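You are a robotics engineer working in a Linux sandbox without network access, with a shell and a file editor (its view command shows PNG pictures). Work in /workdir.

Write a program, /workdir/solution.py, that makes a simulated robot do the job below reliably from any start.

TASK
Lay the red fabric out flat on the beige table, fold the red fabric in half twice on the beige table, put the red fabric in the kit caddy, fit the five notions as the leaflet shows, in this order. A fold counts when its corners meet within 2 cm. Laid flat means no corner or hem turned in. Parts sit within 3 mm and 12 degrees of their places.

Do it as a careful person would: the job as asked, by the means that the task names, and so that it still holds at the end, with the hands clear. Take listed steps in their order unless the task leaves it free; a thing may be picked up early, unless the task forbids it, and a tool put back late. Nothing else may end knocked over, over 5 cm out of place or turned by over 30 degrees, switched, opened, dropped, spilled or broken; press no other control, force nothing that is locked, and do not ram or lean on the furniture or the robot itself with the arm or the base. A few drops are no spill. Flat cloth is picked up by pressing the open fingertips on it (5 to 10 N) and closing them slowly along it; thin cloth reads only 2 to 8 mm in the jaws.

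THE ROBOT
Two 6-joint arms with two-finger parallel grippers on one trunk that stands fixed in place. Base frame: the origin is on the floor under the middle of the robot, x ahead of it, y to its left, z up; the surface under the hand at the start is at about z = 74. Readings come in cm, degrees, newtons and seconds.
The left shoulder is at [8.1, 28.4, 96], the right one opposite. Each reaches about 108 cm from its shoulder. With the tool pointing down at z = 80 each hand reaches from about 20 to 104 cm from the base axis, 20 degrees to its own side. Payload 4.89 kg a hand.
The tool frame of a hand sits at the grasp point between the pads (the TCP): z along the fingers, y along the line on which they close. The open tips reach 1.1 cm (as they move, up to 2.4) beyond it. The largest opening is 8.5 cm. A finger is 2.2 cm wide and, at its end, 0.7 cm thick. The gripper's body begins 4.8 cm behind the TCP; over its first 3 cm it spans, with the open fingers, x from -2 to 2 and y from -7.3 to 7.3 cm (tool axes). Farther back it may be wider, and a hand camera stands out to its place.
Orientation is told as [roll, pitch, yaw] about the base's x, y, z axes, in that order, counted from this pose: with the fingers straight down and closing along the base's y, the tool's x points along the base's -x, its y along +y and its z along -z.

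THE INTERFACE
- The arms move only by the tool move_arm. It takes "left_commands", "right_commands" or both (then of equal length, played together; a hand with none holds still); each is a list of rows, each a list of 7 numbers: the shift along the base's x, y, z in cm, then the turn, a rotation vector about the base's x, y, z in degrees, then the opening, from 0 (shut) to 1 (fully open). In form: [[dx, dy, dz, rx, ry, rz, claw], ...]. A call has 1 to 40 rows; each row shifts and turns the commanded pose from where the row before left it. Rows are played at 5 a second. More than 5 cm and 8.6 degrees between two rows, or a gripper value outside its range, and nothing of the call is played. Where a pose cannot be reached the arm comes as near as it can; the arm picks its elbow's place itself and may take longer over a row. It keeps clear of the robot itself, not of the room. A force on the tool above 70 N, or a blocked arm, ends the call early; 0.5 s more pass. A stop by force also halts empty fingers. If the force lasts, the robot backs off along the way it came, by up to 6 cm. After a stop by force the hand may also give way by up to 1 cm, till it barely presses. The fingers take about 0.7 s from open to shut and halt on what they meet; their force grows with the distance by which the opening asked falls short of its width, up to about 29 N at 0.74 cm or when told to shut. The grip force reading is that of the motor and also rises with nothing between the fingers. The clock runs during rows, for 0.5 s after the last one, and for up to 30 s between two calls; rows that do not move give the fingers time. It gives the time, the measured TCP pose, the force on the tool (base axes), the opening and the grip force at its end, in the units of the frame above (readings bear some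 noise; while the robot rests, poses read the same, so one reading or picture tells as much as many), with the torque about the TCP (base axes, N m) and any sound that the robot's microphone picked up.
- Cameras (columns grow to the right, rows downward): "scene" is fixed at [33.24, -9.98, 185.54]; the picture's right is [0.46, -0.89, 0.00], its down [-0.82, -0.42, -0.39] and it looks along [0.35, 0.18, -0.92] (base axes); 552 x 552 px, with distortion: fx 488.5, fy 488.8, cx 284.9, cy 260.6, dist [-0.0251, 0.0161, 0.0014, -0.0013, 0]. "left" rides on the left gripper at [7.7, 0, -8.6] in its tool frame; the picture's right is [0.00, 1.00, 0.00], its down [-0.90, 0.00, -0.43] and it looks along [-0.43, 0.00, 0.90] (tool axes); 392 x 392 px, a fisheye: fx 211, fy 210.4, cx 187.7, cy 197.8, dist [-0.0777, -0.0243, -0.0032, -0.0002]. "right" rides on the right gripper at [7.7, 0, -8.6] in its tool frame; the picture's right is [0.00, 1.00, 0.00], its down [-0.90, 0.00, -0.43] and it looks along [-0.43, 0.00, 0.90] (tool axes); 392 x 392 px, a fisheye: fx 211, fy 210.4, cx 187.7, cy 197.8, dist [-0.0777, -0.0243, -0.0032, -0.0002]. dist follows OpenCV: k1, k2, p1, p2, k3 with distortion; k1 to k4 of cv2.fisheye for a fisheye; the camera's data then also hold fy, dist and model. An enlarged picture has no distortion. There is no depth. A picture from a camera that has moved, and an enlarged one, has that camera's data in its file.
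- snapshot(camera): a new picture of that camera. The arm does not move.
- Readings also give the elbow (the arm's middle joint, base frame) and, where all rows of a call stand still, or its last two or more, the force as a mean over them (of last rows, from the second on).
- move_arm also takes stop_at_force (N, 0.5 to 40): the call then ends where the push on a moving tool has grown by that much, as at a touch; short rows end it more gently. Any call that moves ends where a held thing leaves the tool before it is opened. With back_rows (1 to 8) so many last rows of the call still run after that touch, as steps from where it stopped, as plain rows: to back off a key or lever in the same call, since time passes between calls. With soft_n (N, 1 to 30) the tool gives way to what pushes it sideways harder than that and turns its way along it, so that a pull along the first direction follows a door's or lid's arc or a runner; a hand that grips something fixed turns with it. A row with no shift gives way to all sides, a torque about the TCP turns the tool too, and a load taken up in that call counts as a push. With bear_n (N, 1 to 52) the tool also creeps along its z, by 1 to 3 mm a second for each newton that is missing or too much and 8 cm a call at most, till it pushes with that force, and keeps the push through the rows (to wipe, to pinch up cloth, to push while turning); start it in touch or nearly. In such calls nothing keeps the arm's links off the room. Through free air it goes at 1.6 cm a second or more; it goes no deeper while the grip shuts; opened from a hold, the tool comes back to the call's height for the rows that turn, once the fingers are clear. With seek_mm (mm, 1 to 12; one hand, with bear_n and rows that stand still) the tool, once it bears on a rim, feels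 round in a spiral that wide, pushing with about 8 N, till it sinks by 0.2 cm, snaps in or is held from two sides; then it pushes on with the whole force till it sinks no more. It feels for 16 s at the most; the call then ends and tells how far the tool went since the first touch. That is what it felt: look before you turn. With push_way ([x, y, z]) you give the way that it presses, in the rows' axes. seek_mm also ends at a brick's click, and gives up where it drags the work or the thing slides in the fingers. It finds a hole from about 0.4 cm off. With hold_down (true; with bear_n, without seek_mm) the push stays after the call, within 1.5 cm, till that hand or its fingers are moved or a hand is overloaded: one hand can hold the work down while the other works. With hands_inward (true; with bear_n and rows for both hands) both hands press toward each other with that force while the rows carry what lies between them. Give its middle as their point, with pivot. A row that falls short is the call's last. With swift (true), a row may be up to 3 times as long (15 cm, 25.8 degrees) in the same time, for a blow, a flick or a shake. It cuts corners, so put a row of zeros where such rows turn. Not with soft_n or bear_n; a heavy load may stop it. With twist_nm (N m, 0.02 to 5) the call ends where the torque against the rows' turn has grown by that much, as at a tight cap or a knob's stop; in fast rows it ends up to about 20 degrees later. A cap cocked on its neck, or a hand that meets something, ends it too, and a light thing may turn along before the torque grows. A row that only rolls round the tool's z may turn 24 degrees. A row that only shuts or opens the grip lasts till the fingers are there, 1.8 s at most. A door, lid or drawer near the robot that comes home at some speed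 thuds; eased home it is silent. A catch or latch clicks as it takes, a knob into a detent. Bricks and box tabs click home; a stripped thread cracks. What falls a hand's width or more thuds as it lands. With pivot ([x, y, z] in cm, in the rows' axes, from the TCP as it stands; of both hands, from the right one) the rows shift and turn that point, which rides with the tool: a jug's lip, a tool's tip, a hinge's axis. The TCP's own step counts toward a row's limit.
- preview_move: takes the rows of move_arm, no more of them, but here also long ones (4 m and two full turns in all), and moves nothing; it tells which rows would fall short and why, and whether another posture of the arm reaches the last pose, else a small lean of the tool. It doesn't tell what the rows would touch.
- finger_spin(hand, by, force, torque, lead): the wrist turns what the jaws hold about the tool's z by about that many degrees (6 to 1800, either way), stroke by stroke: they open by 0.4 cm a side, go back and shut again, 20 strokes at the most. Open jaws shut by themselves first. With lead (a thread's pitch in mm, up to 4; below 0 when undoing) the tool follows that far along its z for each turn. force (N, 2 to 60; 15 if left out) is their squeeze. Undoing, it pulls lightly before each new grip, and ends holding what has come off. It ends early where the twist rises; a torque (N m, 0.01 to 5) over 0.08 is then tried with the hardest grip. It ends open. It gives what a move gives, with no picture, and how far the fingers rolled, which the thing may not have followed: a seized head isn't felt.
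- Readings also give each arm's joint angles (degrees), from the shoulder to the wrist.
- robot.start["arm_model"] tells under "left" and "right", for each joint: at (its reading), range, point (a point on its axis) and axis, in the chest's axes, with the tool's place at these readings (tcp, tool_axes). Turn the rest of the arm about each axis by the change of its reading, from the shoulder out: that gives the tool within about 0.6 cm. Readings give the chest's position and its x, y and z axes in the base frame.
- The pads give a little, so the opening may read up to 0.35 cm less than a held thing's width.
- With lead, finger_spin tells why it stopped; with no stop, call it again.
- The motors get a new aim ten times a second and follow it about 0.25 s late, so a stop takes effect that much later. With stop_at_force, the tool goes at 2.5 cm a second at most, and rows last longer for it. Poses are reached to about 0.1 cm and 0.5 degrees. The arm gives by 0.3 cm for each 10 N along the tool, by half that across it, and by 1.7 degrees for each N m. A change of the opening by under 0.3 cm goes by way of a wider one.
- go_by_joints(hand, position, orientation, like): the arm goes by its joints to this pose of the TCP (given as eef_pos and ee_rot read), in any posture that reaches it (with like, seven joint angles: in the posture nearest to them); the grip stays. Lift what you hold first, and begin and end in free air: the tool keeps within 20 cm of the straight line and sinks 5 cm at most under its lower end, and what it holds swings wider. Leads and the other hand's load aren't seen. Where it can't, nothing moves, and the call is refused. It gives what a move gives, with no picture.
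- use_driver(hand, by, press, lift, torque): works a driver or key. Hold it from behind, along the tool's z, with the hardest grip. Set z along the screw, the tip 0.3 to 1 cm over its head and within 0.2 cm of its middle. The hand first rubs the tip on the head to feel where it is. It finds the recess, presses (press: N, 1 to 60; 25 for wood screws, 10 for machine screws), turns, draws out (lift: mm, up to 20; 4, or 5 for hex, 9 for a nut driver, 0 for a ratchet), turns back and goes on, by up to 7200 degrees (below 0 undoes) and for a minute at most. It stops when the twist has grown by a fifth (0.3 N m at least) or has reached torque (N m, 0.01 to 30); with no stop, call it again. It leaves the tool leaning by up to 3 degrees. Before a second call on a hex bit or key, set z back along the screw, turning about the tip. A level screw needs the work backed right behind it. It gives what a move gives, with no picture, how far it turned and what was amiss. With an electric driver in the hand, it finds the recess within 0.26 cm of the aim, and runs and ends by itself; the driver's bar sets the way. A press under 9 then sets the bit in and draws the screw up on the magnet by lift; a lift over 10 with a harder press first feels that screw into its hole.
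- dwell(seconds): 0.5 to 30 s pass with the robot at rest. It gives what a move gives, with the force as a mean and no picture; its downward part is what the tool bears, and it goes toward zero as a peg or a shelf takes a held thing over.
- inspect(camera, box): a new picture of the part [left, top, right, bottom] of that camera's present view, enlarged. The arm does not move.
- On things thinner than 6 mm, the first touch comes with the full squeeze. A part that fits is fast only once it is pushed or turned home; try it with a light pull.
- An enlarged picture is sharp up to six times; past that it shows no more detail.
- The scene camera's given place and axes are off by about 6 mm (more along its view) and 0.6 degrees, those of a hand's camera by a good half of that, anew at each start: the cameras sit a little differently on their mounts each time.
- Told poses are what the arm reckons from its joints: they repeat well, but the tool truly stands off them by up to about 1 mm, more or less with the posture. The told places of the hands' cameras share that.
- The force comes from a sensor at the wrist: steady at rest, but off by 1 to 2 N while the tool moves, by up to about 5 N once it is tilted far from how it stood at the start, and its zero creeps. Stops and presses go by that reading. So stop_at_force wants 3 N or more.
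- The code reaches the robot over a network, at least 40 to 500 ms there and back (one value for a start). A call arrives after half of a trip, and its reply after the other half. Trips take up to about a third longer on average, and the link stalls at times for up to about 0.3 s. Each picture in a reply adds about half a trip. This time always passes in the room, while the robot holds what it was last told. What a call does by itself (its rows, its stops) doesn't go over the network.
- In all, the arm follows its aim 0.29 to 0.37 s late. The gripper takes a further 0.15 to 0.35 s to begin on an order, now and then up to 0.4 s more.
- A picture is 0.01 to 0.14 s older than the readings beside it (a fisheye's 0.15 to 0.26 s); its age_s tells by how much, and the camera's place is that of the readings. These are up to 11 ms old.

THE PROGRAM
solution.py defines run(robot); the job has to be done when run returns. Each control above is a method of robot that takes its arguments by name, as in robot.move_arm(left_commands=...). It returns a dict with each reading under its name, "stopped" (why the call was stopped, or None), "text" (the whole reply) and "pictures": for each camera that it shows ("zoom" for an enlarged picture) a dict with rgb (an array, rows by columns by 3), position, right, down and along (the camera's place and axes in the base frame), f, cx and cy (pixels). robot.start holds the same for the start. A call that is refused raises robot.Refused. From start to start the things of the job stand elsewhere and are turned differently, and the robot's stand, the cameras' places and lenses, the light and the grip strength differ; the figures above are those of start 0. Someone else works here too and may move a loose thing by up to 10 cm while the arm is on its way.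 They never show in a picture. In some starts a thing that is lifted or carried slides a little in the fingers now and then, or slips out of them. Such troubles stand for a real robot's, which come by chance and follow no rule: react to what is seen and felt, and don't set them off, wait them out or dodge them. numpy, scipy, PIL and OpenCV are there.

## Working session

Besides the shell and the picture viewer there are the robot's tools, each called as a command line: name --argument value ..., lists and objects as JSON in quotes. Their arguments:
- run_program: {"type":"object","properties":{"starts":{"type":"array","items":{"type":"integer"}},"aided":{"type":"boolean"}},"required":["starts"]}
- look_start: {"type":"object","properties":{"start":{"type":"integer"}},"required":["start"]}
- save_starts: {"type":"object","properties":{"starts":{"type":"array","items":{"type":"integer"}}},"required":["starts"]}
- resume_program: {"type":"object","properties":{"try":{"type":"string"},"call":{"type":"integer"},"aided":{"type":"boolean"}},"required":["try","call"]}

Start 0 reads:
time_s: 0.0
left_eef_pos: [64.94, 37.61, 104.12]
left_ee_rot: [0.0, 0.0, 0.0]
left_contact_force: [0.0, 0.0, 0.0]
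left_torque: [0.0, 0.0, 0.0]
left_opening: 8.5
left_gripper_force: 0.0
left_joint angles: [-8.8, 12.8, 0.0, 90.6, 103.4, 90.0, -8.8]
left_elbow: [15.4, 42.82, 137.39]
right_eef_pos: [53.43, -16.98, 101.34]
right_ee_rot: [0.0, 0.0, 0.0]
right_contact_force: [0.0, 0.0, 0.0]
right_torque: [0.0, 0.0, 0.0]
right_opening: 8.5
right_gripper_force: 0.0
right_joint angles: [13.3, 6.5, 0.0, 102.3, 108.9, 90.0, 13.3]
right_elbow: [10.48, -40.19, 138.19]
chest position: [-0.02, -0.01, 95.98]
chest axes: [[1.0, 0.0, 0.0], [0.0, 1.0, 0.0], [0.0, 0.0, 1.0]]
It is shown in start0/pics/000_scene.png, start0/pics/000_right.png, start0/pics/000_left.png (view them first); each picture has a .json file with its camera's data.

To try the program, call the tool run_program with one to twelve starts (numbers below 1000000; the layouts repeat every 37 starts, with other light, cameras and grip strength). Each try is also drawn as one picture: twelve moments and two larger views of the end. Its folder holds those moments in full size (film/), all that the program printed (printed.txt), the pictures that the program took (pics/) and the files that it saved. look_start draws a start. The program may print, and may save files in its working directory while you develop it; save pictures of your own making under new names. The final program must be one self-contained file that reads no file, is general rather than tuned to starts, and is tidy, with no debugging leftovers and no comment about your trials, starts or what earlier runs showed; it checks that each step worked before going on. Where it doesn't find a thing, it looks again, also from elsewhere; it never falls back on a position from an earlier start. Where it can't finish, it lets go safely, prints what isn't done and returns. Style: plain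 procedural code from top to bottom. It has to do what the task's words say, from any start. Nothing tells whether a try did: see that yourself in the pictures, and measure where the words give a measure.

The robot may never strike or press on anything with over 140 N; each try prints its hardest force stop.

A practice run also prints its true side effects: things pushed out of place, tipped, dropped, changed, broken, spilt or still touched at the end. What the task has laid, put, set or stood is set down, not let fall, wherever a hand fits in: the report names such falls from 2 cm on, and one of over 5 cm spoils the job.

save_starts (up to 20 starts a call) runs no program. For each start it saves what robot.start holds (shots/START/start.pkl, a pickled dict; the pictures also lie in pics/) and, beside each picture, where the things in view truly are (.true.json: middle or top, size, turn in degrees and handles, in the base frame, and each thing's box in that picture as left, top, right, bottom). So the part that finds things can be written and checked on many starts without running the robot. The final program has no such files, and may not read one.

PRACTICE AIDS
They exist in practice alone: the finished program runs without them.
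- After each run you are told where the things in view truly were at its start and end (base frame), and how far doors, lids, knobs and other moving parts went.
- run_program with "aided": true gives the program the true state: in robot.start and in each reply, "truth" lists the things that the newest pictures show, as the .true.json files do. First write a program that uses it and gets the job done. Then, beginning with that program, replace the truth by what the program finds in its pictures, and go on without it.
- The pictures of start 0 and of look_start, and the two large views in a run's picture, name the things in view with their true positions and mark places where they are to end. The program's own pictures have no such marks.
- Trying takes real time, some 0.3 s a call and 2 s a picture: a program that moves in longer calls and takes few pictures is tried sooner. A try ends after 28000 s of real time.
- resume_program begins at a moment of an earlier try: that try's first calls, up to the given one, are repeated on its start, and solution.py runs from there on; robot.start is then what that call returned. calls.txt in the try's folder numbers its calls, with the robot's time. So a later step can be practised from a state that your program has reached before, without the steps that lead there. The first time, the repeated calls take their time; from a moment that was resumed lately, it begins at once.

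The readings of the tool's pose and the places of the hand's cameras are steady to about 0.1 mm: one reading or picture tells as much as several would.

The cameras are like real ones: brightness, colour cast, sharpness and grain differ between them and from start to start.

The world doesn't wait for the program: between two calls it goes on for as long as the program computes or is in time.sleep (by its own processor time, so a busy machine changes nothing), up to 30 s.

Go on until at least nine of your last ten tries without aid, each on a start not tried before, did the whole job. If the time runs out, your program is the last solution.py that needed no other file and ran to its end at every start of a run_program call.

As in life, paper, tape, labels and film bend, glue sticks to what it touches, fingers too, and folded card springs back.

```bash
cd /workdir; ls -laR . | head -50; cat start0/pics/*.json; nproc; free -g; python3 -c "import cv2, numpy, scipy; print(cv2.__version__, numpy.__version__, scipy.__version__)"
```

```text
.:
total 16
drwxr-xr-x  4 agent agent 4096 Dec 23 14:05 .
drwxr-xr-x 22 root  root  4096 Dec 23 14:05 ..
drwxr-xr-x  2 agent agent 4096 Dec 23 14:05 pics
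drwxr-xr-x  3 agent agent 4096 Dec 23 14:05 start0

./pics:
total 8
drwxr-xr-x 2 agent agent 4096 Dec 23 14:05 .
drwxr-xr-x 4 agent agent 4096 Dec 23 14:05 ..

./start0:
total 12
drwxr-xr-x 3 agent agent 4096 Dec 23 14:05 .
drwxr-xr-x 4 agent agent 4096 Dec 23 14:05 ..
drwxr-xr-x 2 agent agent 4096 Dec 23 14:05 pics

./start0/pics:
total 876
drwxr-xr-x 2 agent agent   4096 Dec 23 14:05 .
drwxr-xr-x 3 agent agent   4096 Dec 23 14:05 ..
-rw-r--r-- 1 agent agent    272 Jan  1  1970 000_left.json
-rw-r--r-- 1 agent agent 218788 Jan  1  1970 000_left.png
-rw-r--r-- 1 agent agent    273 Jan  1  1970 000_right.json
-rw-r--r-- 1 agent agent 187848 Jan  1  1970 000_right.png
-rw-r--r-- 1 agent agent    275 Jan  1  1970 000_scene.json
-rw-r--r-- 1 agent agent 465672 Jan  1  1970 000_scene.png
{"position": [57.34, 37.62, 112.72], "right": [-0.0017, 1.0, 0.0004], "down": [0.9028, 0.0013, 0.4301], "along": [0.4301, 0.0011, -0.9028], "f": 211.0, "cx": 187.7, "cy": 197.8, "fy": 210.4, "dist": [-0.0777, -0.0243, -0.0032, -0.0002], "model": "fisheye", "age_s": 0.185}{"position": [45.77, -16.96, 109.92], "right": [-0.0014, 1.0, 0.0011], "down": [0.9026, 0.0008, 0.4305], "along": [0.4305, 0.0015, -0.9026], "f": 211.0, "cx": 187.7, "cy": 197.8, "fy": 210.4, "dist": [-0.0777, -0.0243, -0.0032, -0.0002], "model": "fisheye", "age_s": 0.177}{"position": [33.24, -9.98, 185.54], "right": [0.4588, -0.8885, 0.0], "down": [-0.8183, -0.4225, -0.3897], "along": [0.3463, 0.1788, -0.9209], "f": 488.5, "cx": 284.9, "cy": 260.6, "fy": 488.8, "dist": [-0.0251, 0.0161, 0.0014, -0.0013, 0], "model": "radial", "age_s": 0.068}2
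               total        used        free      shared  buff/cache   available
Mem:               3           0           3           0           0           3
Swap:              0           0           0
4.12.0 2.3.5 1.16.1
```

View /workdir/start0/pics/000_scene.png

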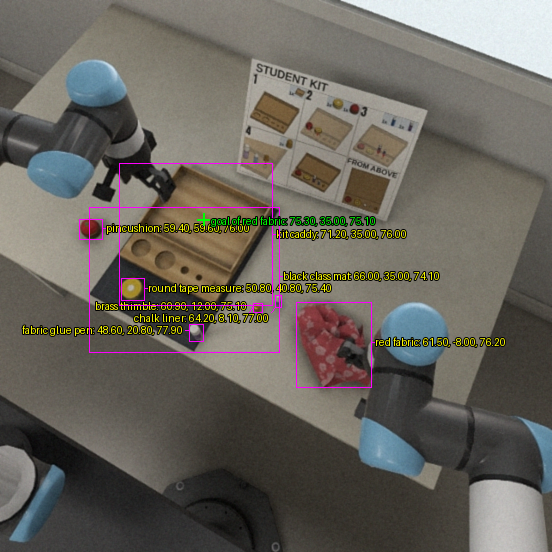

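View /workdir/start0/pics/000_right.png

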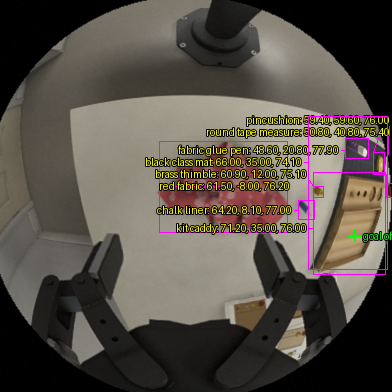

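View /workdir/start0/pics/000_left.png

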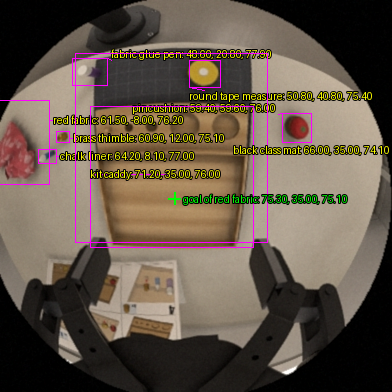

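save_starts --starts '[0,1,2,3,4,5,6,7,8,9,10,11,12,13,14,15,16,17,18,19]'

```text
shots/0: start.pkl, pics/000_scene.true.json, pics/000_right.true.json, pics/000_left.true.json
shots/1: start.pkl, pics/000_scene.true.json, pics/000_right.true.json, pics/000_left.true.json
shots/2: start.pkl, pics/000_scene.true.json, pics/000_right.true.json, pics/000_left.true.json
shots/3: start.pkl, pics/000_scene.true.json, pics/000_right.true.json, pics/000_left.true.json
shots/4: start.pkl, pics/000_scene.true.json, pics/000_right.true.json, pics/000_left.true.json
shots/5: start.pkl, pics/000_scene.true.json, pics/000_right.true.json, pics/000_left.true.json
shots/6: start.pkl, pics/000_scene.true.json, pics/000_right.true.json, pics/000_left.true.json
shots/7: start.pkl, pics/000_scene.true.json, pics/000_right.true.json, pics/000_left.true.json
shots/8: start.pkl, pics/000_scene.true.json, pics/000_right.true.json, pics/000_left.true.json
shots/9: start.pkl, pics/000_scene.true.json, pics/000_right.true.json, pics/000_left.true.json
shots/10: start.pkl, pics/000_scene.true.json, pics/000_right.true.json, pics/000_left.true.json
shots/11: start.pkl, pics/000_scene.true.json, pics/000_right.true.json, pics/000_left.true.json
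shots/12: start.pkl, pics/000_scene.true.json, pics/000_right.true.json, pics/000_left.true.json
shots/13: start.pkl, pics/000_scene.true.json, pics/000_right.true.json, pics/000_left.true.json
shots/14: start.pkl, pics/000_scene.true.json, pics/000_right.true.json, pics/000_left.true.json
shots/15: start.pkl, pics/000_scene.true.json, pics/000_right.true.json, pics/000_left.true.json
shots/16: start.pkl, pics/000_scene.true.json, pics/000_right.true.json, pics/000_left.true.json
shots/17: start.pkl, pics/000_scene.true.json, pics/000_right.true.json, pics/000_left.true.json
shots/18: start.pkl, pics/000_scene.true.json, pics/000_right.true.json, pics/000_left.true.json
shots/19: start.pkl, pics/000_scene.true.json, pics/000_right.true.json, pics/000_left.true.json
```

```bash
cd /workdir; ls -R shots/0; cat shots/0/pics/*scene.true.json; python3 -c "
import pickle
d=pickle.load(open('shots/0/start.pkl','rb'))
for k,v in d.items():
    if k!='pictures': print(k,':',v)
for k,v in d['pictures'].items(): print(k,{a:b for a,b in v.items() if a!='rgb'})
"
```

```text
shots/0:
pics
start.pkl

shots/0/pics:
000_left.json
000_left.png
000_left.true.json
000_right.json
000_right.png
000_right.true.json
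000_scene.json
000_scene.png
000_scene.true.json
{"time_s": 0.0, "things": [{"name": "red fabric", "centre": [61.5, -8.0, 76.2], "corners": [[51.6, -10.1, 75.6], [61.6, -22.7, 74.1], [69.0, -2.3, 74.9], [62.3, 2.4, 78.0]], "top_z": 81.6, "own_corners": [[68.5, -11.7, 77.2], [63.1, 2.4, 74.7], [61.7, -11.8, 78.9], [61.6, -22.7, 74.1]], "lies_open": 0.2, "box": [296, 302, 371, 387]}, {"name": "beige table", "top": [86.5, 32.0, 74.0], "size": [142.0, 84.0], "yaw": 90.0}, {"name": "kit caddy", "top": [75.3, 35.0, 75.1], "size": [26.2, 19.5], "yaw": -90.0}, {"name": "fabric glue pen", "centre": [48.6, 20.8, 77.9], "size": [2.0, 2.0, 7.2], "yaw": -83.0, "tilt": 0, "foot_top_z": [74.3, 81.5], "box": [189, 324, 203, 341]}, {"name": "round tape measure", "centre": [50.8, 40.8, 75.4], "size": [5.0, 5.0, 2.2], "yaw": -90.0, "tilt": 0, "foot_top_z": [74.3, 76.5], "box": [121, 278, 144, 300]}, {"name": "brass thimble", "centre": [60.9, 12.0, 75.1], "size": [2.0, 2.0, 2.3], "yaw": 162.0, "tilt": 0, "foot_top_z": [74.0, 76.3], "box": [253, 303, 262, 312]}, {"name": "pincushion", "centre": [59.4, 59.6, 76.0], "size": [4.8, 4.8, 4.1], "yaw": 153.0, "tilt": 0, "foot_top_z": [74.0, 78.1], "box": [79, 219, 102, 239]}, {"name": "chalk liner", "centre": [64.2, 8.1, 77.0], "size": [1.5, 1.5, 6.0], "yaw": -170.0, "tilt": 0, "foot_top_z": [74.0, 80.0], "box": [275, 295, 281, 307]}, {"name": "kit caddy", "centre": [71.2, 35.0, 76.0], "size": [27.4, 29.0, 3.4], "yaw": -90.0, "tilt": 0, "foot_top_z": [74.3, 77.7], "box": [119, 163, 272, 305]}, {"name": "black class mat", "centre": [66.0, 35.0, 74.1], "size": [30.0, 42.0, 0.3], "yaw": -90.0, "tilt": 0, "foot_top_z": [74.0, 74.3], "box": [89, 207, 279, 352]}]}stopped : None
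text : time_s: 0.0
left_eef_pos: [64.94, 37.61, 104.12]
left_ee_rot: [0.0, 0.0, 0.0]
left_contact_force: [0.0, 0.0, 0.0]
left_torque: [0.0, 0.0, 0.0]
left_opening: 8.5
left_gripper_force: 0.0
left_joint angles: [-8.8, 12.8, 0.0, 90.6, 103.4, 90.0, -8.8]
left_elbow: [15.4, 42.82, 137.39]
right_eef_pos: [53.43, -16.98, 101.34]
right_ee_rot: [0.0, 0.0, 0.0]
right_contact_force: [0.0, 0.0, 0.0]
right_torque: [0.0, 0.0, 0.0]
right_opening: 8.5
right_gripper_force: 0.0
right_joint angles: [13.3, 6.5, 0.0, 102.3, 108.9, 90.0, 13.3]
right_elbow: [10.48, -40.19, 138.19]
chest position: [-0.02, -0.01, 95.98]
chest axes: [[1.0, 0.0, 0.0], [0.0, 1.0, 0.0], [0.0, 0.0, 1.0]]
time_s : 0.0
left_eef_pos : [64.94, 37.61, 104.12]
left_ee_rot : [0.0, 0.0, 0.0]
left_contact_force : [0.0, 0.0, 0.0]
left_torque : [0.0, 0.0, 0.0]
left_opening : 8.5
left_gripper_force : 0.0
left_joint angles : [-8.8, 12.8, 0.0, 90.6, 103.4, 90.0, -8.8]
left_elbow : [15.4, 42.82, 137.39]
right_eef_pos : [53.43, -16.98, 101.34]
right_ee_rot : [0.0, 0.0, 0.0]
right_contact_force : [0.0, 0.0, 0.0]
right_torque : [0.0, 0.0, 0.0]
right_opening : 8.5
right_gripper_force : 0.0
right_joint angles : [13.3, 6.5, 0.0, 102.3, 108.9, 90.0, 13.3]
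right_elbow : [10.48, -40.19, 138.19]
chest position : [-0.02, -0.01, 95.98]
chest axes : [[1.0, 0.0, 0.0], [0.0, 1.0, 0.0], [0.0, 0.0, 1.0]]
arm_model : {'left': {'at': [-8.84, 12.85, 0.0, 90.58, 103.42, 90.01, -8.85], 'range': [[-170.0, 170.0], [-95.0, 112.0], [0.0, 0.0], [2.0, 164.0], [-66.0, 273.0], [-170.0, 170.0], [-175.0, 175.0]], 'point': [[6.0, 42.0, 0.0], [8.12, 28.36, 0.0], [8.12, 28.36, 0.0], [15.45, 42.76, 41.44], [53.12, 48.62, 32.33], [55.07, 36.07, 32.33], [64.95, 37.61, 22.33]], 'axis': [[0.0, 0.0, -1.0], [-0.1536, 0.9881, 0.0], [0.0, 0.0, 0.0], [-0.1536, 0.9881, 0.0], [0.1536, -0.9881, 0.0], [0.9881, 0.1536, -0.0001], [0.0002, -0.0001, 1.0]], 'slides': [False, False, False, False, False, False, False], 'tcp': [64.95, 37.61, 8.13], 'tool_axes': [[-1.0, 0.0001, 0.0002], [0.0001, 1.0, 0.0001], [-0.0002, 0.0001, -1.0]]}, 'right': {'at': [13.31, 6.51, 0.0, 102.34, 108.87, 89.96, 13.35], 'range': [[-170.0, 170.0], [-95.0, 112.0], [0.0, 0.0], [2.0, 164.0], [-66.0, 273.0], [-170.0, 170.0], [-175.0, 175.0]], 'point': [[6.0, -42.0, 0.0], [2.82, -28.57, 0.0], [2.82, -28.57, 0.0], [10.53, -40.21, 42.23], [46.63, -31.67, 29.56], [43.71, -19.31, 29.56], [53.44, -17.0, 19.56]], 'axis': [[0.0, 0.0, 1.0], [-0.2303, 0.9731, 0.0], [0.0, 0.0, 0.0], [-0.2303, 0.9731, 0.0], [0.2303, -0.9731, 0.0], [-0.9731, -0.2303, -0.0003], [0.0002, 0.0008, -1.0]], 'slides': [False, False, False, False, False, False, False], 'tcp': [53.44, -16.99, 5.36], 'tool_axes': [[-1.0, 0.0005, -0.0002], [0.0005, 1.0, 0.0008], [0.0002, 0.0008, -1.0]]}}
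scene {'position': array([ 33.24,  -9.98, 185.54]), 'right': array([ 0.4588, -0.8885,  0.    ]), 'down': array([-0.8183, -0.4225, -0.3897]), 'along': array([ 0.3463,  0.1788, -0.9209]), 'f': 488.5, 'cx': 284.9, 'cy': 260.6, 'fy': 488.8, 'dist': array([-0.0251,  0.0161,  0.0014, -0.0013,  0.    ]), 'model': 'radial', 'age_s': 0.068}
right {'position': array([ 45.77, -16.96, 109.92]), 'right': array([-0.0014,  1.    ,  0.0011]), 'down': array([9.026e-01, 8.000e-04, 4.305e-01]), 'along': array([ 0.4305,  0.0015, -0.9026]), 'f': 211.0, 'cx': 187.7, 'cy': 197.8, 'fy': 210.4, 'dist': array([-0.0777, -0.0243, -0.0032, -0.0002]), 'model': 'fisheye', 'age_s': 0.177}
left {'position': array([ 57.34,  37.62, 112.72]), 'right': array([-1.7e-03,  1.0e+00,  4.0e-04]), 'down': array([0.9028, 0.0013, 0.4301]), 'along': array([ 0.4301,  0.0011, -0.9028]), 'f': 211.0, 'cx': 187.7, 'cy': 197.8, 'fy': 210.4, 'dist': array([-0.0777, -0.0243, -0.0032, -0.0002]), 'model': 'fisheye', 'age_s': 0.185}
```

```bash
cd /workdir; mkdir -p dev v; cat > dev/mont.py <<'E'
import sys, cv2, numpy as np
def mont(ims, cols, out, labels=None, scale=1):
    ims=[cv2.resize(i,None,fx=scale,fy=scale,interpolation=cv2.INTER_AREA if scale<1 else cv2.INTER_CUBIC) if scale!=1 else i.copy() for i in ims]
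    h=max(i.shape[0] for i in ims); w=max(i.shape[1] for i in ims)
    rows=(len(ims)+cols-1)//cols
    M=np.zeros((rows*h,cols*w,3),np.uint8)
    for k,i in enumerate(ims):
        if i.ndim==2: i=cv2.cvtColor(i,cv2.COLOR_GRAY2BGR)
        if labels: cv2.putText(i,str(labels[k]),(4,16),0,0.5,(0,255,0),1,cv2.LINE_AA)
        M[k//cols*h:k//cols*h+i.shape[0],k%cols*w:k%cols*w+i.shape[1]]=i
    cv2.imwrite(out,M)
if __name__=='__main__':
    out,cols,scale=sys.argv[1],int(sys.argv[2]),float(sys.argv[3])
    fs=sys.argv[4:]
    mont([cv2.imread(f) for f in fs],cols,out,[ '/'.join(f.replace('/pics','').split('/')[-2:]) for f in fs],scale)
E
python3 dev/mont.py v/a.png 3 1 shots/{1,2,3,4,5,6,7,8,9}/pics/000_scene.png
python3 dev/mont.py v/b.png 3 1 shots/{10,11,12,13,14,15,16,17,18}/pics/000_scene.png
python3 -c "
import json
for s in range(20):
    t=json.load(open(f'shots/{s}/pics/000_scene.true.json'))['things']
    c=json.load(open(f'shots/{s}/pics/000_scene.json'))
    print(s,c['position'],c['along'],c['f'])
    for x in t:
        x.pop('box',None); x.pop('corners',None)
        print('   ',' '.join(str(v) for v in x.values()))
" | head -125
```

```text
0 [33.24, -9.98, 185.54] [0.3463, 0.1788, -0.9209] 488.5
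    red fabric [61.5, -8.0, 76.2] 81.6 [[68.5, -11.7, 77.2], [63.1, 2.4, 74.7], [61.7, -11.8, 78.9], [61.6, -22.7, 74.1]] 0.2
    beige table [86.5, 32.0, 74.0] [142.0, 84.0] 90.0
    kit caddy [75.3, 35.0, 75.1] [26.2, 19.5] -90.0
    fabric glue pen [48.6, 20.8, 77.9] [2.0, 2.0, 7.2] -83.0 0 [74.3, 81.5]
    round tape measure [50.8, 40.8, 75.4] [5.0, 5.0, 2.2] -90.0 0 [74.3, 76.5]
    brass thimble [60.9, 12.0, 75.1] [2.0, 2.0, 2.3] 162.0 0 [74.0, 76.3]
    pincushion [59.4, 59.6, 76.0] [4.8, 4.8, 4.1] 153.0 0 [74.0, 78.1]
    chalk liner [64.2, 8.1, 77.0] [1.5, 1.5, 6.0] -170.0 0 [74.0, 80.0]
    kit caddy [71.2, 35.0, 76.0] [27.4, 29.0, 3.4] -90.0 0 [74.3, 77.7]
    black class mat [66.0, 35.0, 74.1] [30.0, 42.0, 0.3] -90.0 0 [74.0, 74.3]
1 [12.59, -76.25, 189.61] [0.3287, 0.6253, -0.7078] 615.8
    red fabric [60.2, -6.3, 76.2] 81.1 [[67.5, -11.2, 74.6], [58.5, 4.8, 74.6], [62.2, -9.7, 78.7], [61.6, -21.8, 74.1]] 0.2
    beige table [81.5, 32.0, 74.0] [142.0, 84.0] 90.0
    kit caddy [70.3, 35.0, 75.1] [26.2, 19.5] -90.0
    fabric glue pen [53.1, 55.3, 77.6] [2.0, 2.0, 7.2] -159.0 0 [74.0, 81.2]
    round tape measure [45.8, 40.8, 75.4] [5.0, 5.0, 2.2] -90.0 0 [74.3, 76.5]
    brass thimble [47.3, 64.6, 75.1] [2.0, 2.0, 2.3] 3.0 0 [74.0, 76.3]
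    pincushion [43.0, 26.6, 76.3] [4.8, 4.8, 4.1] -43.0 0 [74.3, 78.4]
    chalk liner [48.3, 33.8, 77.3] [1.5, 1.5, 6.0] 168.0 0 [74.3, 80.3]
    kit caddy [66.2, 35.0, 76.0] [27.4, 29.0, 3.4] -90.0 0 [74.3, 77.7]
    black class mat [61.0, 35.0, 74.1] [30.0, 42.0, 0.3] -90.0 0 [74.0, 74.3]
2 [52.55, 82.28, 158.54] [0.2184, -0.649, -0.7287] 492.4
    red fabric [75.7, -6.9, 76.1] 80.5 [[82.0, -12.6, 74.3], [79.8, 4.2, 74.6], [79.8, -9.5, 78.6], [69.5, -20.9, 74.1]] 0.2
    beige table [96.5, 27.0, 74.0] [142.0, 84.0] 90.0
    kit caddy [85.3, 30.0, 75.1] [26.2, 19.5] -90.0
    fabric glue pen [63.1, 55.5, 77.6] [2.0, 2.0, 7.2] 55.0 0 [74.0, 81.2]
    round tape measure [81.3, 8.4, 75.1] [5.0, 5.0, 2.2] 39.0 0 [74.0, 76.2]
    brass thimble [69.3, 54.0, 75.1] [2.0, 2.0, 2.3] 105.0 0 [74.0, 76.3]
    pincushion [60.6, 19.7, 76.3] [4.8, 4.8, 4.1] -168.0 0 [74.3, 78.4]
    chalk liner [65.2, 6.6, 77.0] [1.5, 1.5, 6.0] -60.0 0 [74.0, 80.0]
    black class mat [76.0, 30.0, 74.1] [30.0, 42.0, 0.3] -90.0 0 [74.0, 74.3]
    kit caddy [81.2, 30.0, 76.0] [27.4, 29.0, 3.4] -90.0 0 [74.3, 77.7]
3 [14.36, -96.39, 232.38] [0.2649, 0.5392, -0.7994] 746.5
    red fabric [64.8, -15.5, 76.2] 81.4 [[72.5, -21.1, 74.3], [65.8, -5.2, 74.6], [66.6, -17.5, 78.7], [63.0, -31.8, 74.1]] 0.21
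    beige table [86.5, 22.0, 74.0] [142.0, 84.0] 90.0
    kit caddy [75.3, 25.0, 75.1] [26.2, 19.5] -90.0
    fabric glue pen [50.3, 44.6, 75.0] [2.0, 2.0, 7.2] -166.0 90 [73.8, 76.2]
    round tape measure [50.8, 30.8, 75.4] [5.0, 5.0, 2.2] -90.0 0 [74.3, 76.5]
    brass thimble [52.3, 47.8, 75.1] [2.0, 2.0, 2.3] 164.0 0 [74.0, 76.3]
    pincushion [50.8, 17.9, 76.3] [4.8, 4.8, 4.1] -90.0 0 [74.3, 78.4]
    chalk liner [52.9, 0.9, 77.0] [1.5, 1.5, 6.0] 167.0 0 [74.0, 80.0]
    black class mat [66.0, 25.0, 74.1] [30.0, 42.0, 0.3] -90.0 0 [74.0, 74.3]
    kit caddy [71.2, 25.0, 76.0] [27.4, 29.0, 3.4] -90.0 0 [74.3, 77.7]
4 [0.76, -75.15, 233.19] [0.4317, 0.4136, -0.8016] 746.5
    red fabric [63.1, -21.0, 76.4] 82.6 [[69.5, -25.7, 76.4], [61.4, -12.1, 75.1], [65.5, -22.9, 78.6], [64.2, -36.8, 74.1]] 0.19
    beige table [91.5, 22.0, 74.0] [142.0, 84.0] 90.0
    kit caddy [80.3, 25.0, 75.1] [26.2, 19.5] -90.0
    fabric glue pen [75.8, 43.3, 77.6] [2.0, 2.0, 7.2] 174.0 0 [74.0, 81.2]
    round tape measure [53.4, 39.2, 75.4] [5.0, 5.0, 2.2] 87.0 0 [74.3, 76.5]
    brass thimble [65.5, 1.5, 75.1] [2.0, 2.0, 2.3] 153.0 0 [74.0, 76.3]
    pincushion [51.5, 15.3, 76.3] [4.8, 4.8, 4.1] 175.0 0 [74.3, 78.4]
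    chalk liner [53.1, 22.5, 77.3] [1.5, 1.5, 6.0] -179.0 0 [74.3, 80.3]
    kit caddy [76.2, 25.0, 76.0] [27.4, 29.0, 3.4] -90.0 0 [74.3, 77.7]
    black class mat [71.0, 25.0, 74.1] [30.0, 42.0, 0.3] -90.0 0 [74.0, 74.3]
5 [53.46, 92.05, 152.47] [0.3009, -0.6642, -0.6844] 520.3
    red fabric [72.8, 0.6, 76.4] 81.7 [[78.7, -5.5, 74.7], [77.2, 11.6, 74.3], [72.8, -5.3, 79.0], [64.8, -12.8, 74.1]] 0.2
    beige table [96.5, 37.0, 74.0] [142.0, 84.0] 90.0
    kit caddy [85.3, 40.0, 75.1] [26.2, 19.5] -90.0
    fabric glue pen [58.1, 21.1, 75.0] [2.0, 2.0, 7.2] -176.0 90 [73.6, 76.4]
    round tape measure [58.9, 53.8, 75.4] [5.0, 5.0, 2.2] -94.0 0 [74.3, 76.5]
    brass thimble [74.1, 58.0, 75.1] [2.0, 2.0, 2.3] 150.0 0 [74.0, 76.3]
    pincushion [66.5, 9.0, 76.0] [4.8, 4.8, 4.1] 58.0 0 [74.0, 78.1]
    chalk liner [60.4, 38.7, 77.3] [1.5, 1.5, 6.0] -69.0 0 [74.3, 80.3]
    black class mat [76.0, 40.0, 74.1] [30.0, 42.0, 0.3] -90.0 0 [74.0, 74.3]
    kit caddy [81.2, 40.0, 76.0] [27.4, 29.0, 3.4] -90.0 0 [74.3, 77.7]
6 [5.3, -100.69, 164.39] [0.4882, 0.6702, -0.559] 746.5
    red fabric [68.0, -15.0, 75.9] 80.5 [[73.8, -20.8, 75.3], [74.1, -4.6, 74.1], [66.1, -21.0, 78.4], [62.0, -28.2, 74.1]] 0.19
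    beige table [86.5, 22.0, 74.0] [142.0, 84.0] 90.0
    kit caddy [75.3, 25.0, 75.1] [26.2, 19.5] -90.0
    fabric glue pen [45.4, 23.9, 77.9] [2.0, 2.0, 7.2] 149.0 0 [74.3, 81.5]
    round tape measure [59.9, 3.3, 75.1] [5.0, 5.0, 2.2] 33.0 0 [74.0, 76.2]
    brass thimble [54.1, 32.2, 75.4] [2.0, 2.0, 2.3] 134.0 0 [74.3, 76.6]
    pincushion [49.2, 17.5, 76.3] [4.8, 4.8, 4.1] 29.0 0 [74.3, 78.4]
    chalk liner [47.7, 33.4, 77.3] [1.5, 1.5, 6.0] -117.0 0 [74.3, 80.3]
    kit caddy [71.2, 25.0, 76.0] [27.4, 29.0, 3.4] -90.0 0 [74.3, 77.7]
    black class mat [66.0, 25.0, 74.1] [30.0, 42.0, 0.3] -90.0 0 [74.0, 74.3]
7 [-25.79, -51.24, 224.07] [0.5863, 0.3371, -0.7366] 723.0
    red fabric [68.1, -12.9, 76.4] 82.6 [[74.7, -16.6, 76.0], [67.2, -3.0, 74.8], [70.3, -15.9, 79.8], [68.1, -28.7, 74.1]] 0.18
    beige table [96.5, 27.0, 74.0] [142.0, 84.0] 90.0
    kit caddy [85.3, 30.0, 75.1] [26.2, 19.5] -90.0
    fabric glue pen [61.8, 48.6, 75.0] [2.0, 2.0, 7.2] 0.0 90 [73.8, 76.2]
    round tape measure [68.9, 8.6, 75.1] [5.0, 5.0, 2.2] 121.0 0 [74.0, 76.2]
    brass thimble [62.5, 34.4, 75.4] [2.0, 2.0, 2.3] -14.0 0 [74.3, 76.6]
    pincushion [59.9, 18.4, 76.3] [4.8, 4.8, 4.1] 143.0 0 [74.3, 78.4]
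    chalk liner [56.8, 30.7, 77.3] [1.5, 1.5, 6.0] -24.0 0 [74.3, 80.3]
    black class mat [76.0, 30.0, 74.1] [30.0, 42.0, 0.3] -90.0 0 [74.0, 74.3]
    kit caddy [81.2, 30.0, 76.0] [27.4, 29.0, 3.4] -90.0 0 [74.3, 77.7]
8 [1.41, 121.29, 212.62] [0.3618, -0.6135, -0.7019] 746.5
    red fabric [64.7, -17.1, 76.2] 82.0 [[71.7, -20.7, 76.1], [62.6, -6.5, 75.9], [66.2, -20.0, 78.2], [62.7, -33.9, 74.1]] 0.2
    beige table [86.5, 27.0, 74.0] [142.0, 84.0] 90.0
    kit caddy [75.3, 30.0, 75.1] [26.2, 19.5] -90.0
    fabric glue pen [57.6, 51.7, 77.6] [2.0, 2.0, 7.2] 114.0 0 [74.0, 81.2]
    round tape measure [50.8, 35.8, 75.4] [5.0, 5.0, 2.2] -90.0 0 [74.3, 76.5]
    brass thimble [52.3, 49.6, 75.1] [2.0, 2.0, 2.3] 129.0 0 [74.0, 76.3]
    pincushion [48.6, 20.6, 76.3] [4.8, 4.8, 4.1] -22.0 0 [74.3, 78.4]
    chalk liner [45.7, 44.4, 77.3] [1.5, 1.5, 6.0] 100.0 0 [74.3, 80.3]
    black class mat [66.0, 30.0, 74.1] [30.0, 42.0, 0.3] -90.0 0 [74.0, 74.3]
    kit caddy [71.2, 30.0, 76.0] [27.4, 29.0, 3.4] -90.0 0 [74.3, 77.7]
9 [-1.67, 61.66, 139.65] [0.6112, -0.4947, -0.6178] 665.3
    red fabric [53.2, -10.6, 76.4] 82.3 [[60.4, -14.6, 75.0], [51.5, -0.4, 75.9], [52.6, -14.9, 79.1], [56.3, -26.1, 74.5]] 0.19
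    beige table [81.5, 27.0, 74.0] [142.0, 84.0] 90.0
    kit caddy [70.3, 30.0, 75.1] [26.2, 19.5] -90.0
    fabric glue pen [51.5, 3.9, 77.6] [2.0, 2.0, 7.2] 109.0 0 [74.0, 81.2]
    round tape measure [41.2, 40.6, 75.4] [5.0, 5.0, 2.2] -107.0 0 [74.3, 76.5]
    brass thimble [49.1, 28.9, 75.4] [2.0, 2.0, 2.3] -84.0 0 [74.3, 76.6]
    pincushion [43.1, 22.3, 76.3] [4.8, 4.8, 4.1] -18.0 0 [74.3, 78.4]
    chalk liner [60.8, 8.2, 77.0] [1.5, 1.5, 6.0] 90.0 0 [74.0, 80.0]
    kit caddy [66.2, 30.0, 76.0] [27.4, 29.0, 3.4] -90.0 0 [74.3, 77.7]
    black class mat [61.0, 30.0, 74.1] [30.0, 42.0, 0.3] -90.0 0 [74.0, 74.3]
10 [50.16, -51.59, 174.3] [0.1707, 0.5294, -0.831] 520.1
    red fabric [73.2, -15.4, 75.9] 80.1 [[80.1, -20.1, 75.1], [73.0, -2.6, 75.1], [70.7, -22.0, 77.6], [73.4, -31.2, 74.1]] 0.21
    beige table [91.5, 27.0, 74.0] [142.0, 84.0] 90.0
    kit caddy [80.3, 30.0, 75.1] [26.2, 19.5] -90.0
    fabric glue pen [51.5, 33.7, 77.9] [2.0, 2.0, 7.2] -167.0 0 [74.3, 81.5]
    round tape measure [56.8, 4.2, 75.1] [5.0, 5.0, 2.2] 13.0 0 [74.0, 76.2]
    brass thimble [57.0, 52.1, 75.1] [2.0, 2.0, 2.3] 93.0 0 [74.0, 76.3]
    pincushion [51.6, 27.0, 76.3] [4.8, 4.8, 4.1] -40.0 0 [74.3, 78.4]
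    chalk liner [55.9, 20.3, 77.3] [1.5, 1.5, 6.0] -173.0 0 [74.3, 80.3]
    kit caddy [76.2, 30.0, 76.0] [27.4, 29.0, 3.4] -90.0 0 [74.3, 77.7]
    black class mat [71.0, 30.0, 74.1] [30.0, 42.0, 0.3] -90.0 0 [74.0, 74.3]
11 [47.08, -20.15, 192.34] [0.1639, 0.2981, -0.9404] 486.8
    red fabric [65.9, -4.6, 76.5] 81.7 [[71.4, -10.1, 74.9], [70.6, 6.9, 76.3], [69.0, -8.9, 77.1], [58.1, -18.8, 74.1]] 0.19
    beige table [91.5, 32.0, 74.0] [142.0, 84.0] 90.0
    kit caddy [80.3, 35.0, 75.1] [26.2, 19.5] -90.0
```

View /workdir/v/a.png

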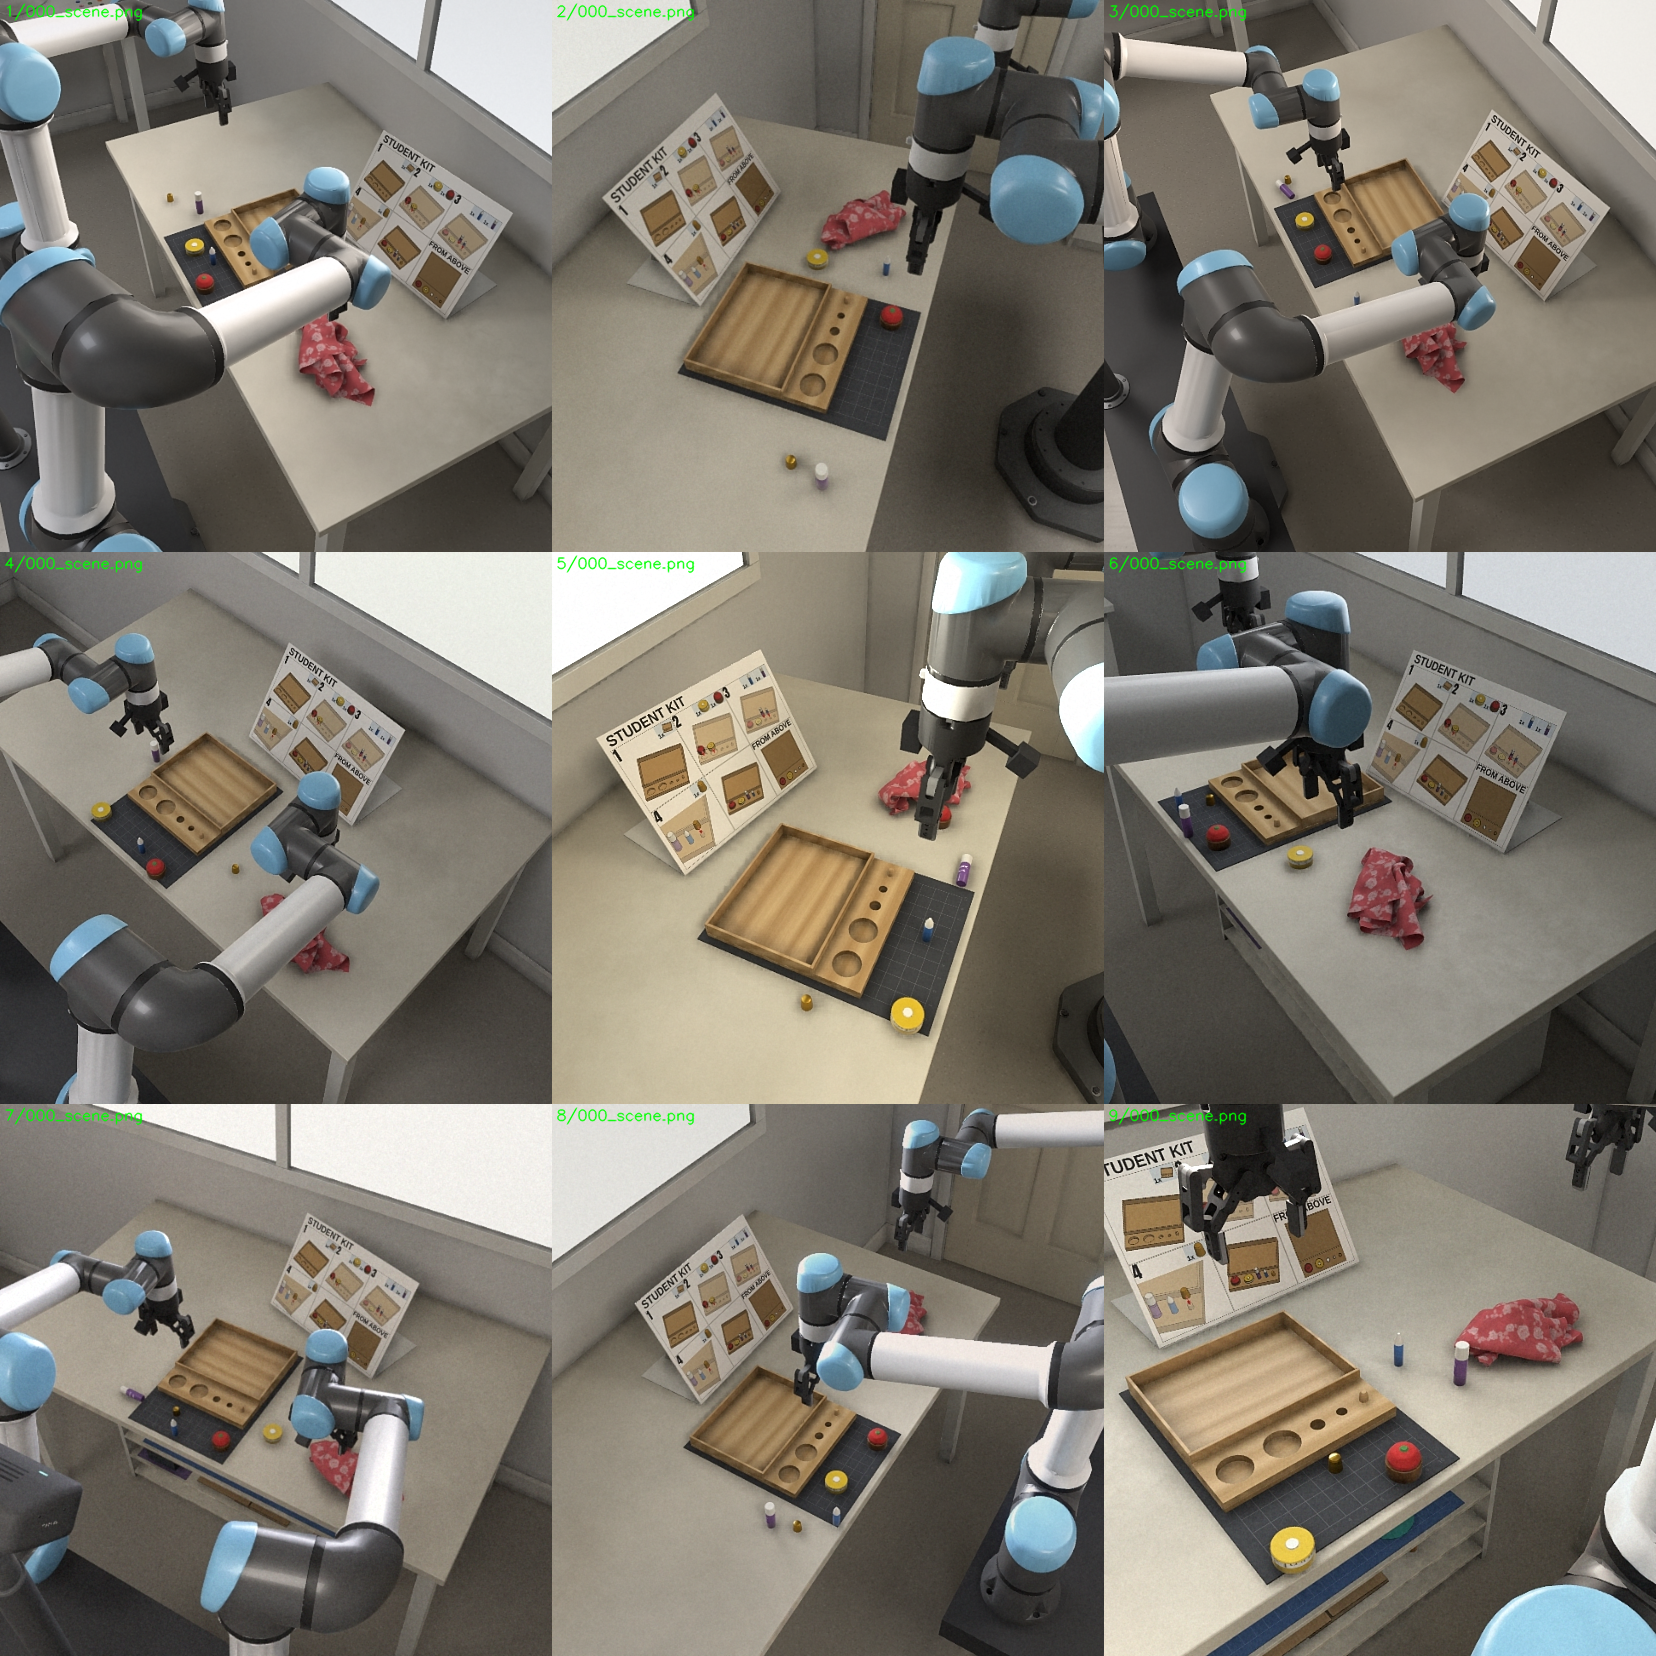

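View /workdir/v/b.png

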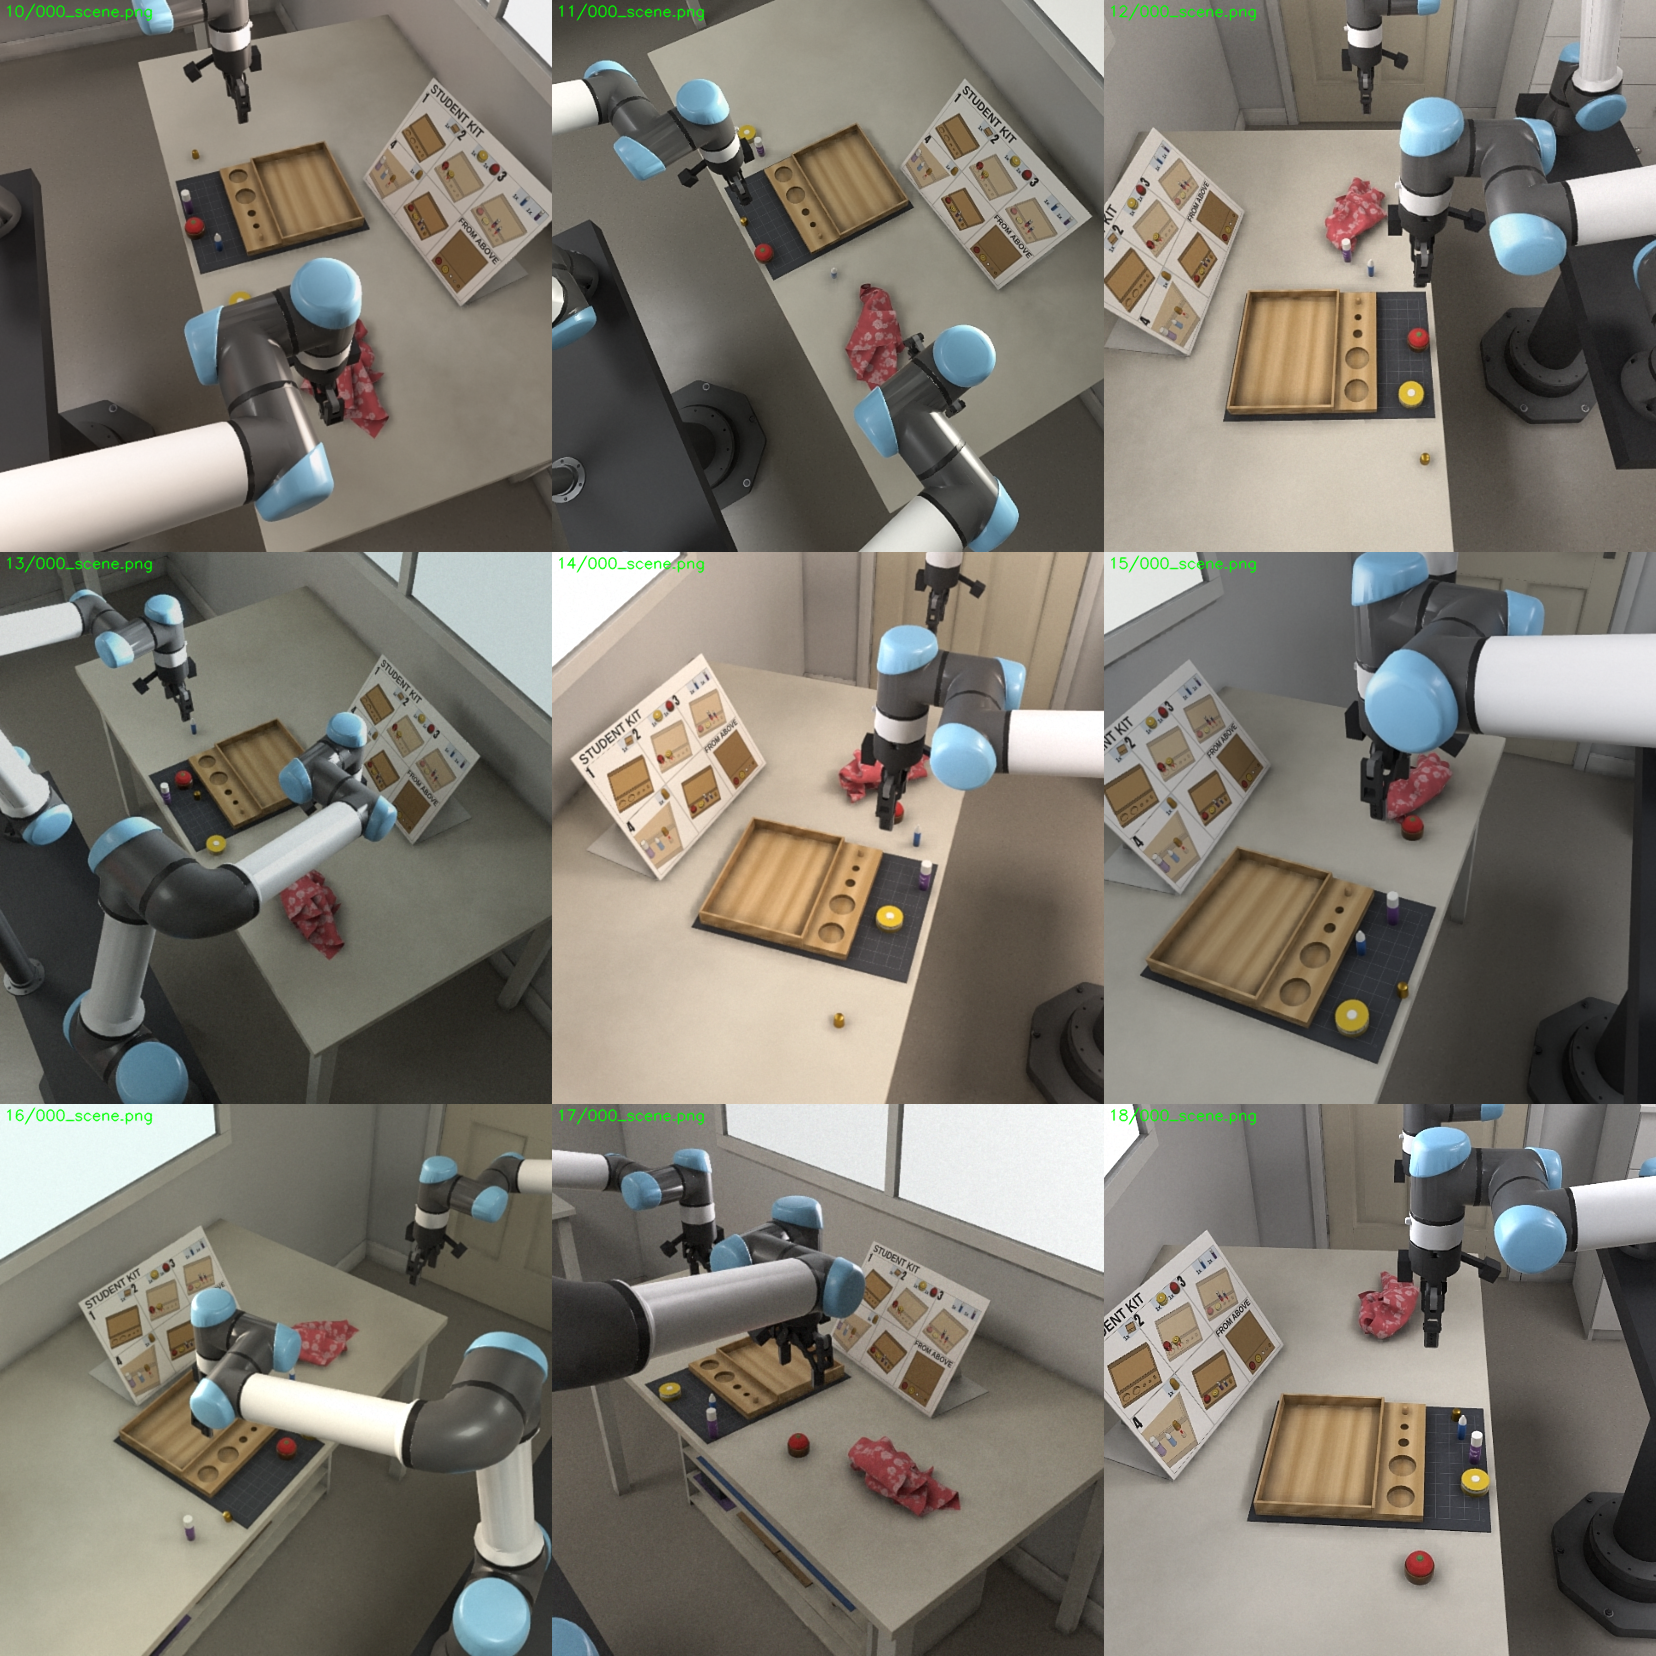

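```bash
cd /workdir; cat > solution.py <<'E'
import numpy as np, time
from scipy.spatial.transform import Rotation as Rot
def run(robot):
    st={'r':robot.start}
    print([k for k in dir(robot) if not k.startswith('_')])
    def go(hand,p,rpy=(0,0,0),claw=1):
        r=st['r']
        p0=np.array(r[hand+'_eef_pos']); R0=Rot.from_euler('xyz',r[hand+'_ee_rot'],degrees=True)
        d=np.array(p)-p0; w=(Rot.from_euler('xyz',rpy,degrees=True)*R0.inv()).as_rotvec(degrees=True)
        n=int(max(1,np.ceil(np.linalg.norm(d)/4.5),np.ceil(np.linalg.norm(w)/8)))
        t=time.time()
        st['r']=robot.move_arm(**{hand+'_commands':[[*map(float,d/n),*map(float,w/n),claw]]*n})
        print('move',n,time.time()-t,list(st['r']['pictures']),st['r']['time_s'])
    def insp(c,b):
        t=time.time()
        r=robot.inspect(camera=c,box=b)
        print('insp',time.time()-t,r['time_s'] if 'time_s' in r else None,{k:{a:(b if a!='rgb' else b.shape) for a,b in v.items()} for k,v in r['pictures'].items()})
        return r
    r=insp('scene',[235,45,430,240]); print(r['text']); print(r.keys())
    insp('scene',[295,75,365,145])
    insp('scene',[350,100,420,170])
    insp('scene',[235,115,305,185])
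    insp('scene',[280,140,350,210])
    insp('scene',[335,150,405,220])
    go('right',[55,-9,100],(0,0,0))
    print(st['r']['text']); print(st['r'].keys())
    insp('right',[96,60,296,260])
    insp('left',[100,30,260,190])
    go('right',[70,-9,100],(0,25,0))
    insp('right',[96,96,296,296])
    r=robot.snapshot(camera='right'); print(r['text']); print(r.keys())
    insp('right',[0,0,392,392])
    print(robot.preview_move(right_commands=[[0,0,-20,0,0,0,1],[40,0,0,0,0,0,1]])['text'])
    print(robot.preview_move(left_commands=[[0,-30,-20,0,0,0,1],[0,-30,0,0,0,0,1]]))
E
```

```text
(no output)
```

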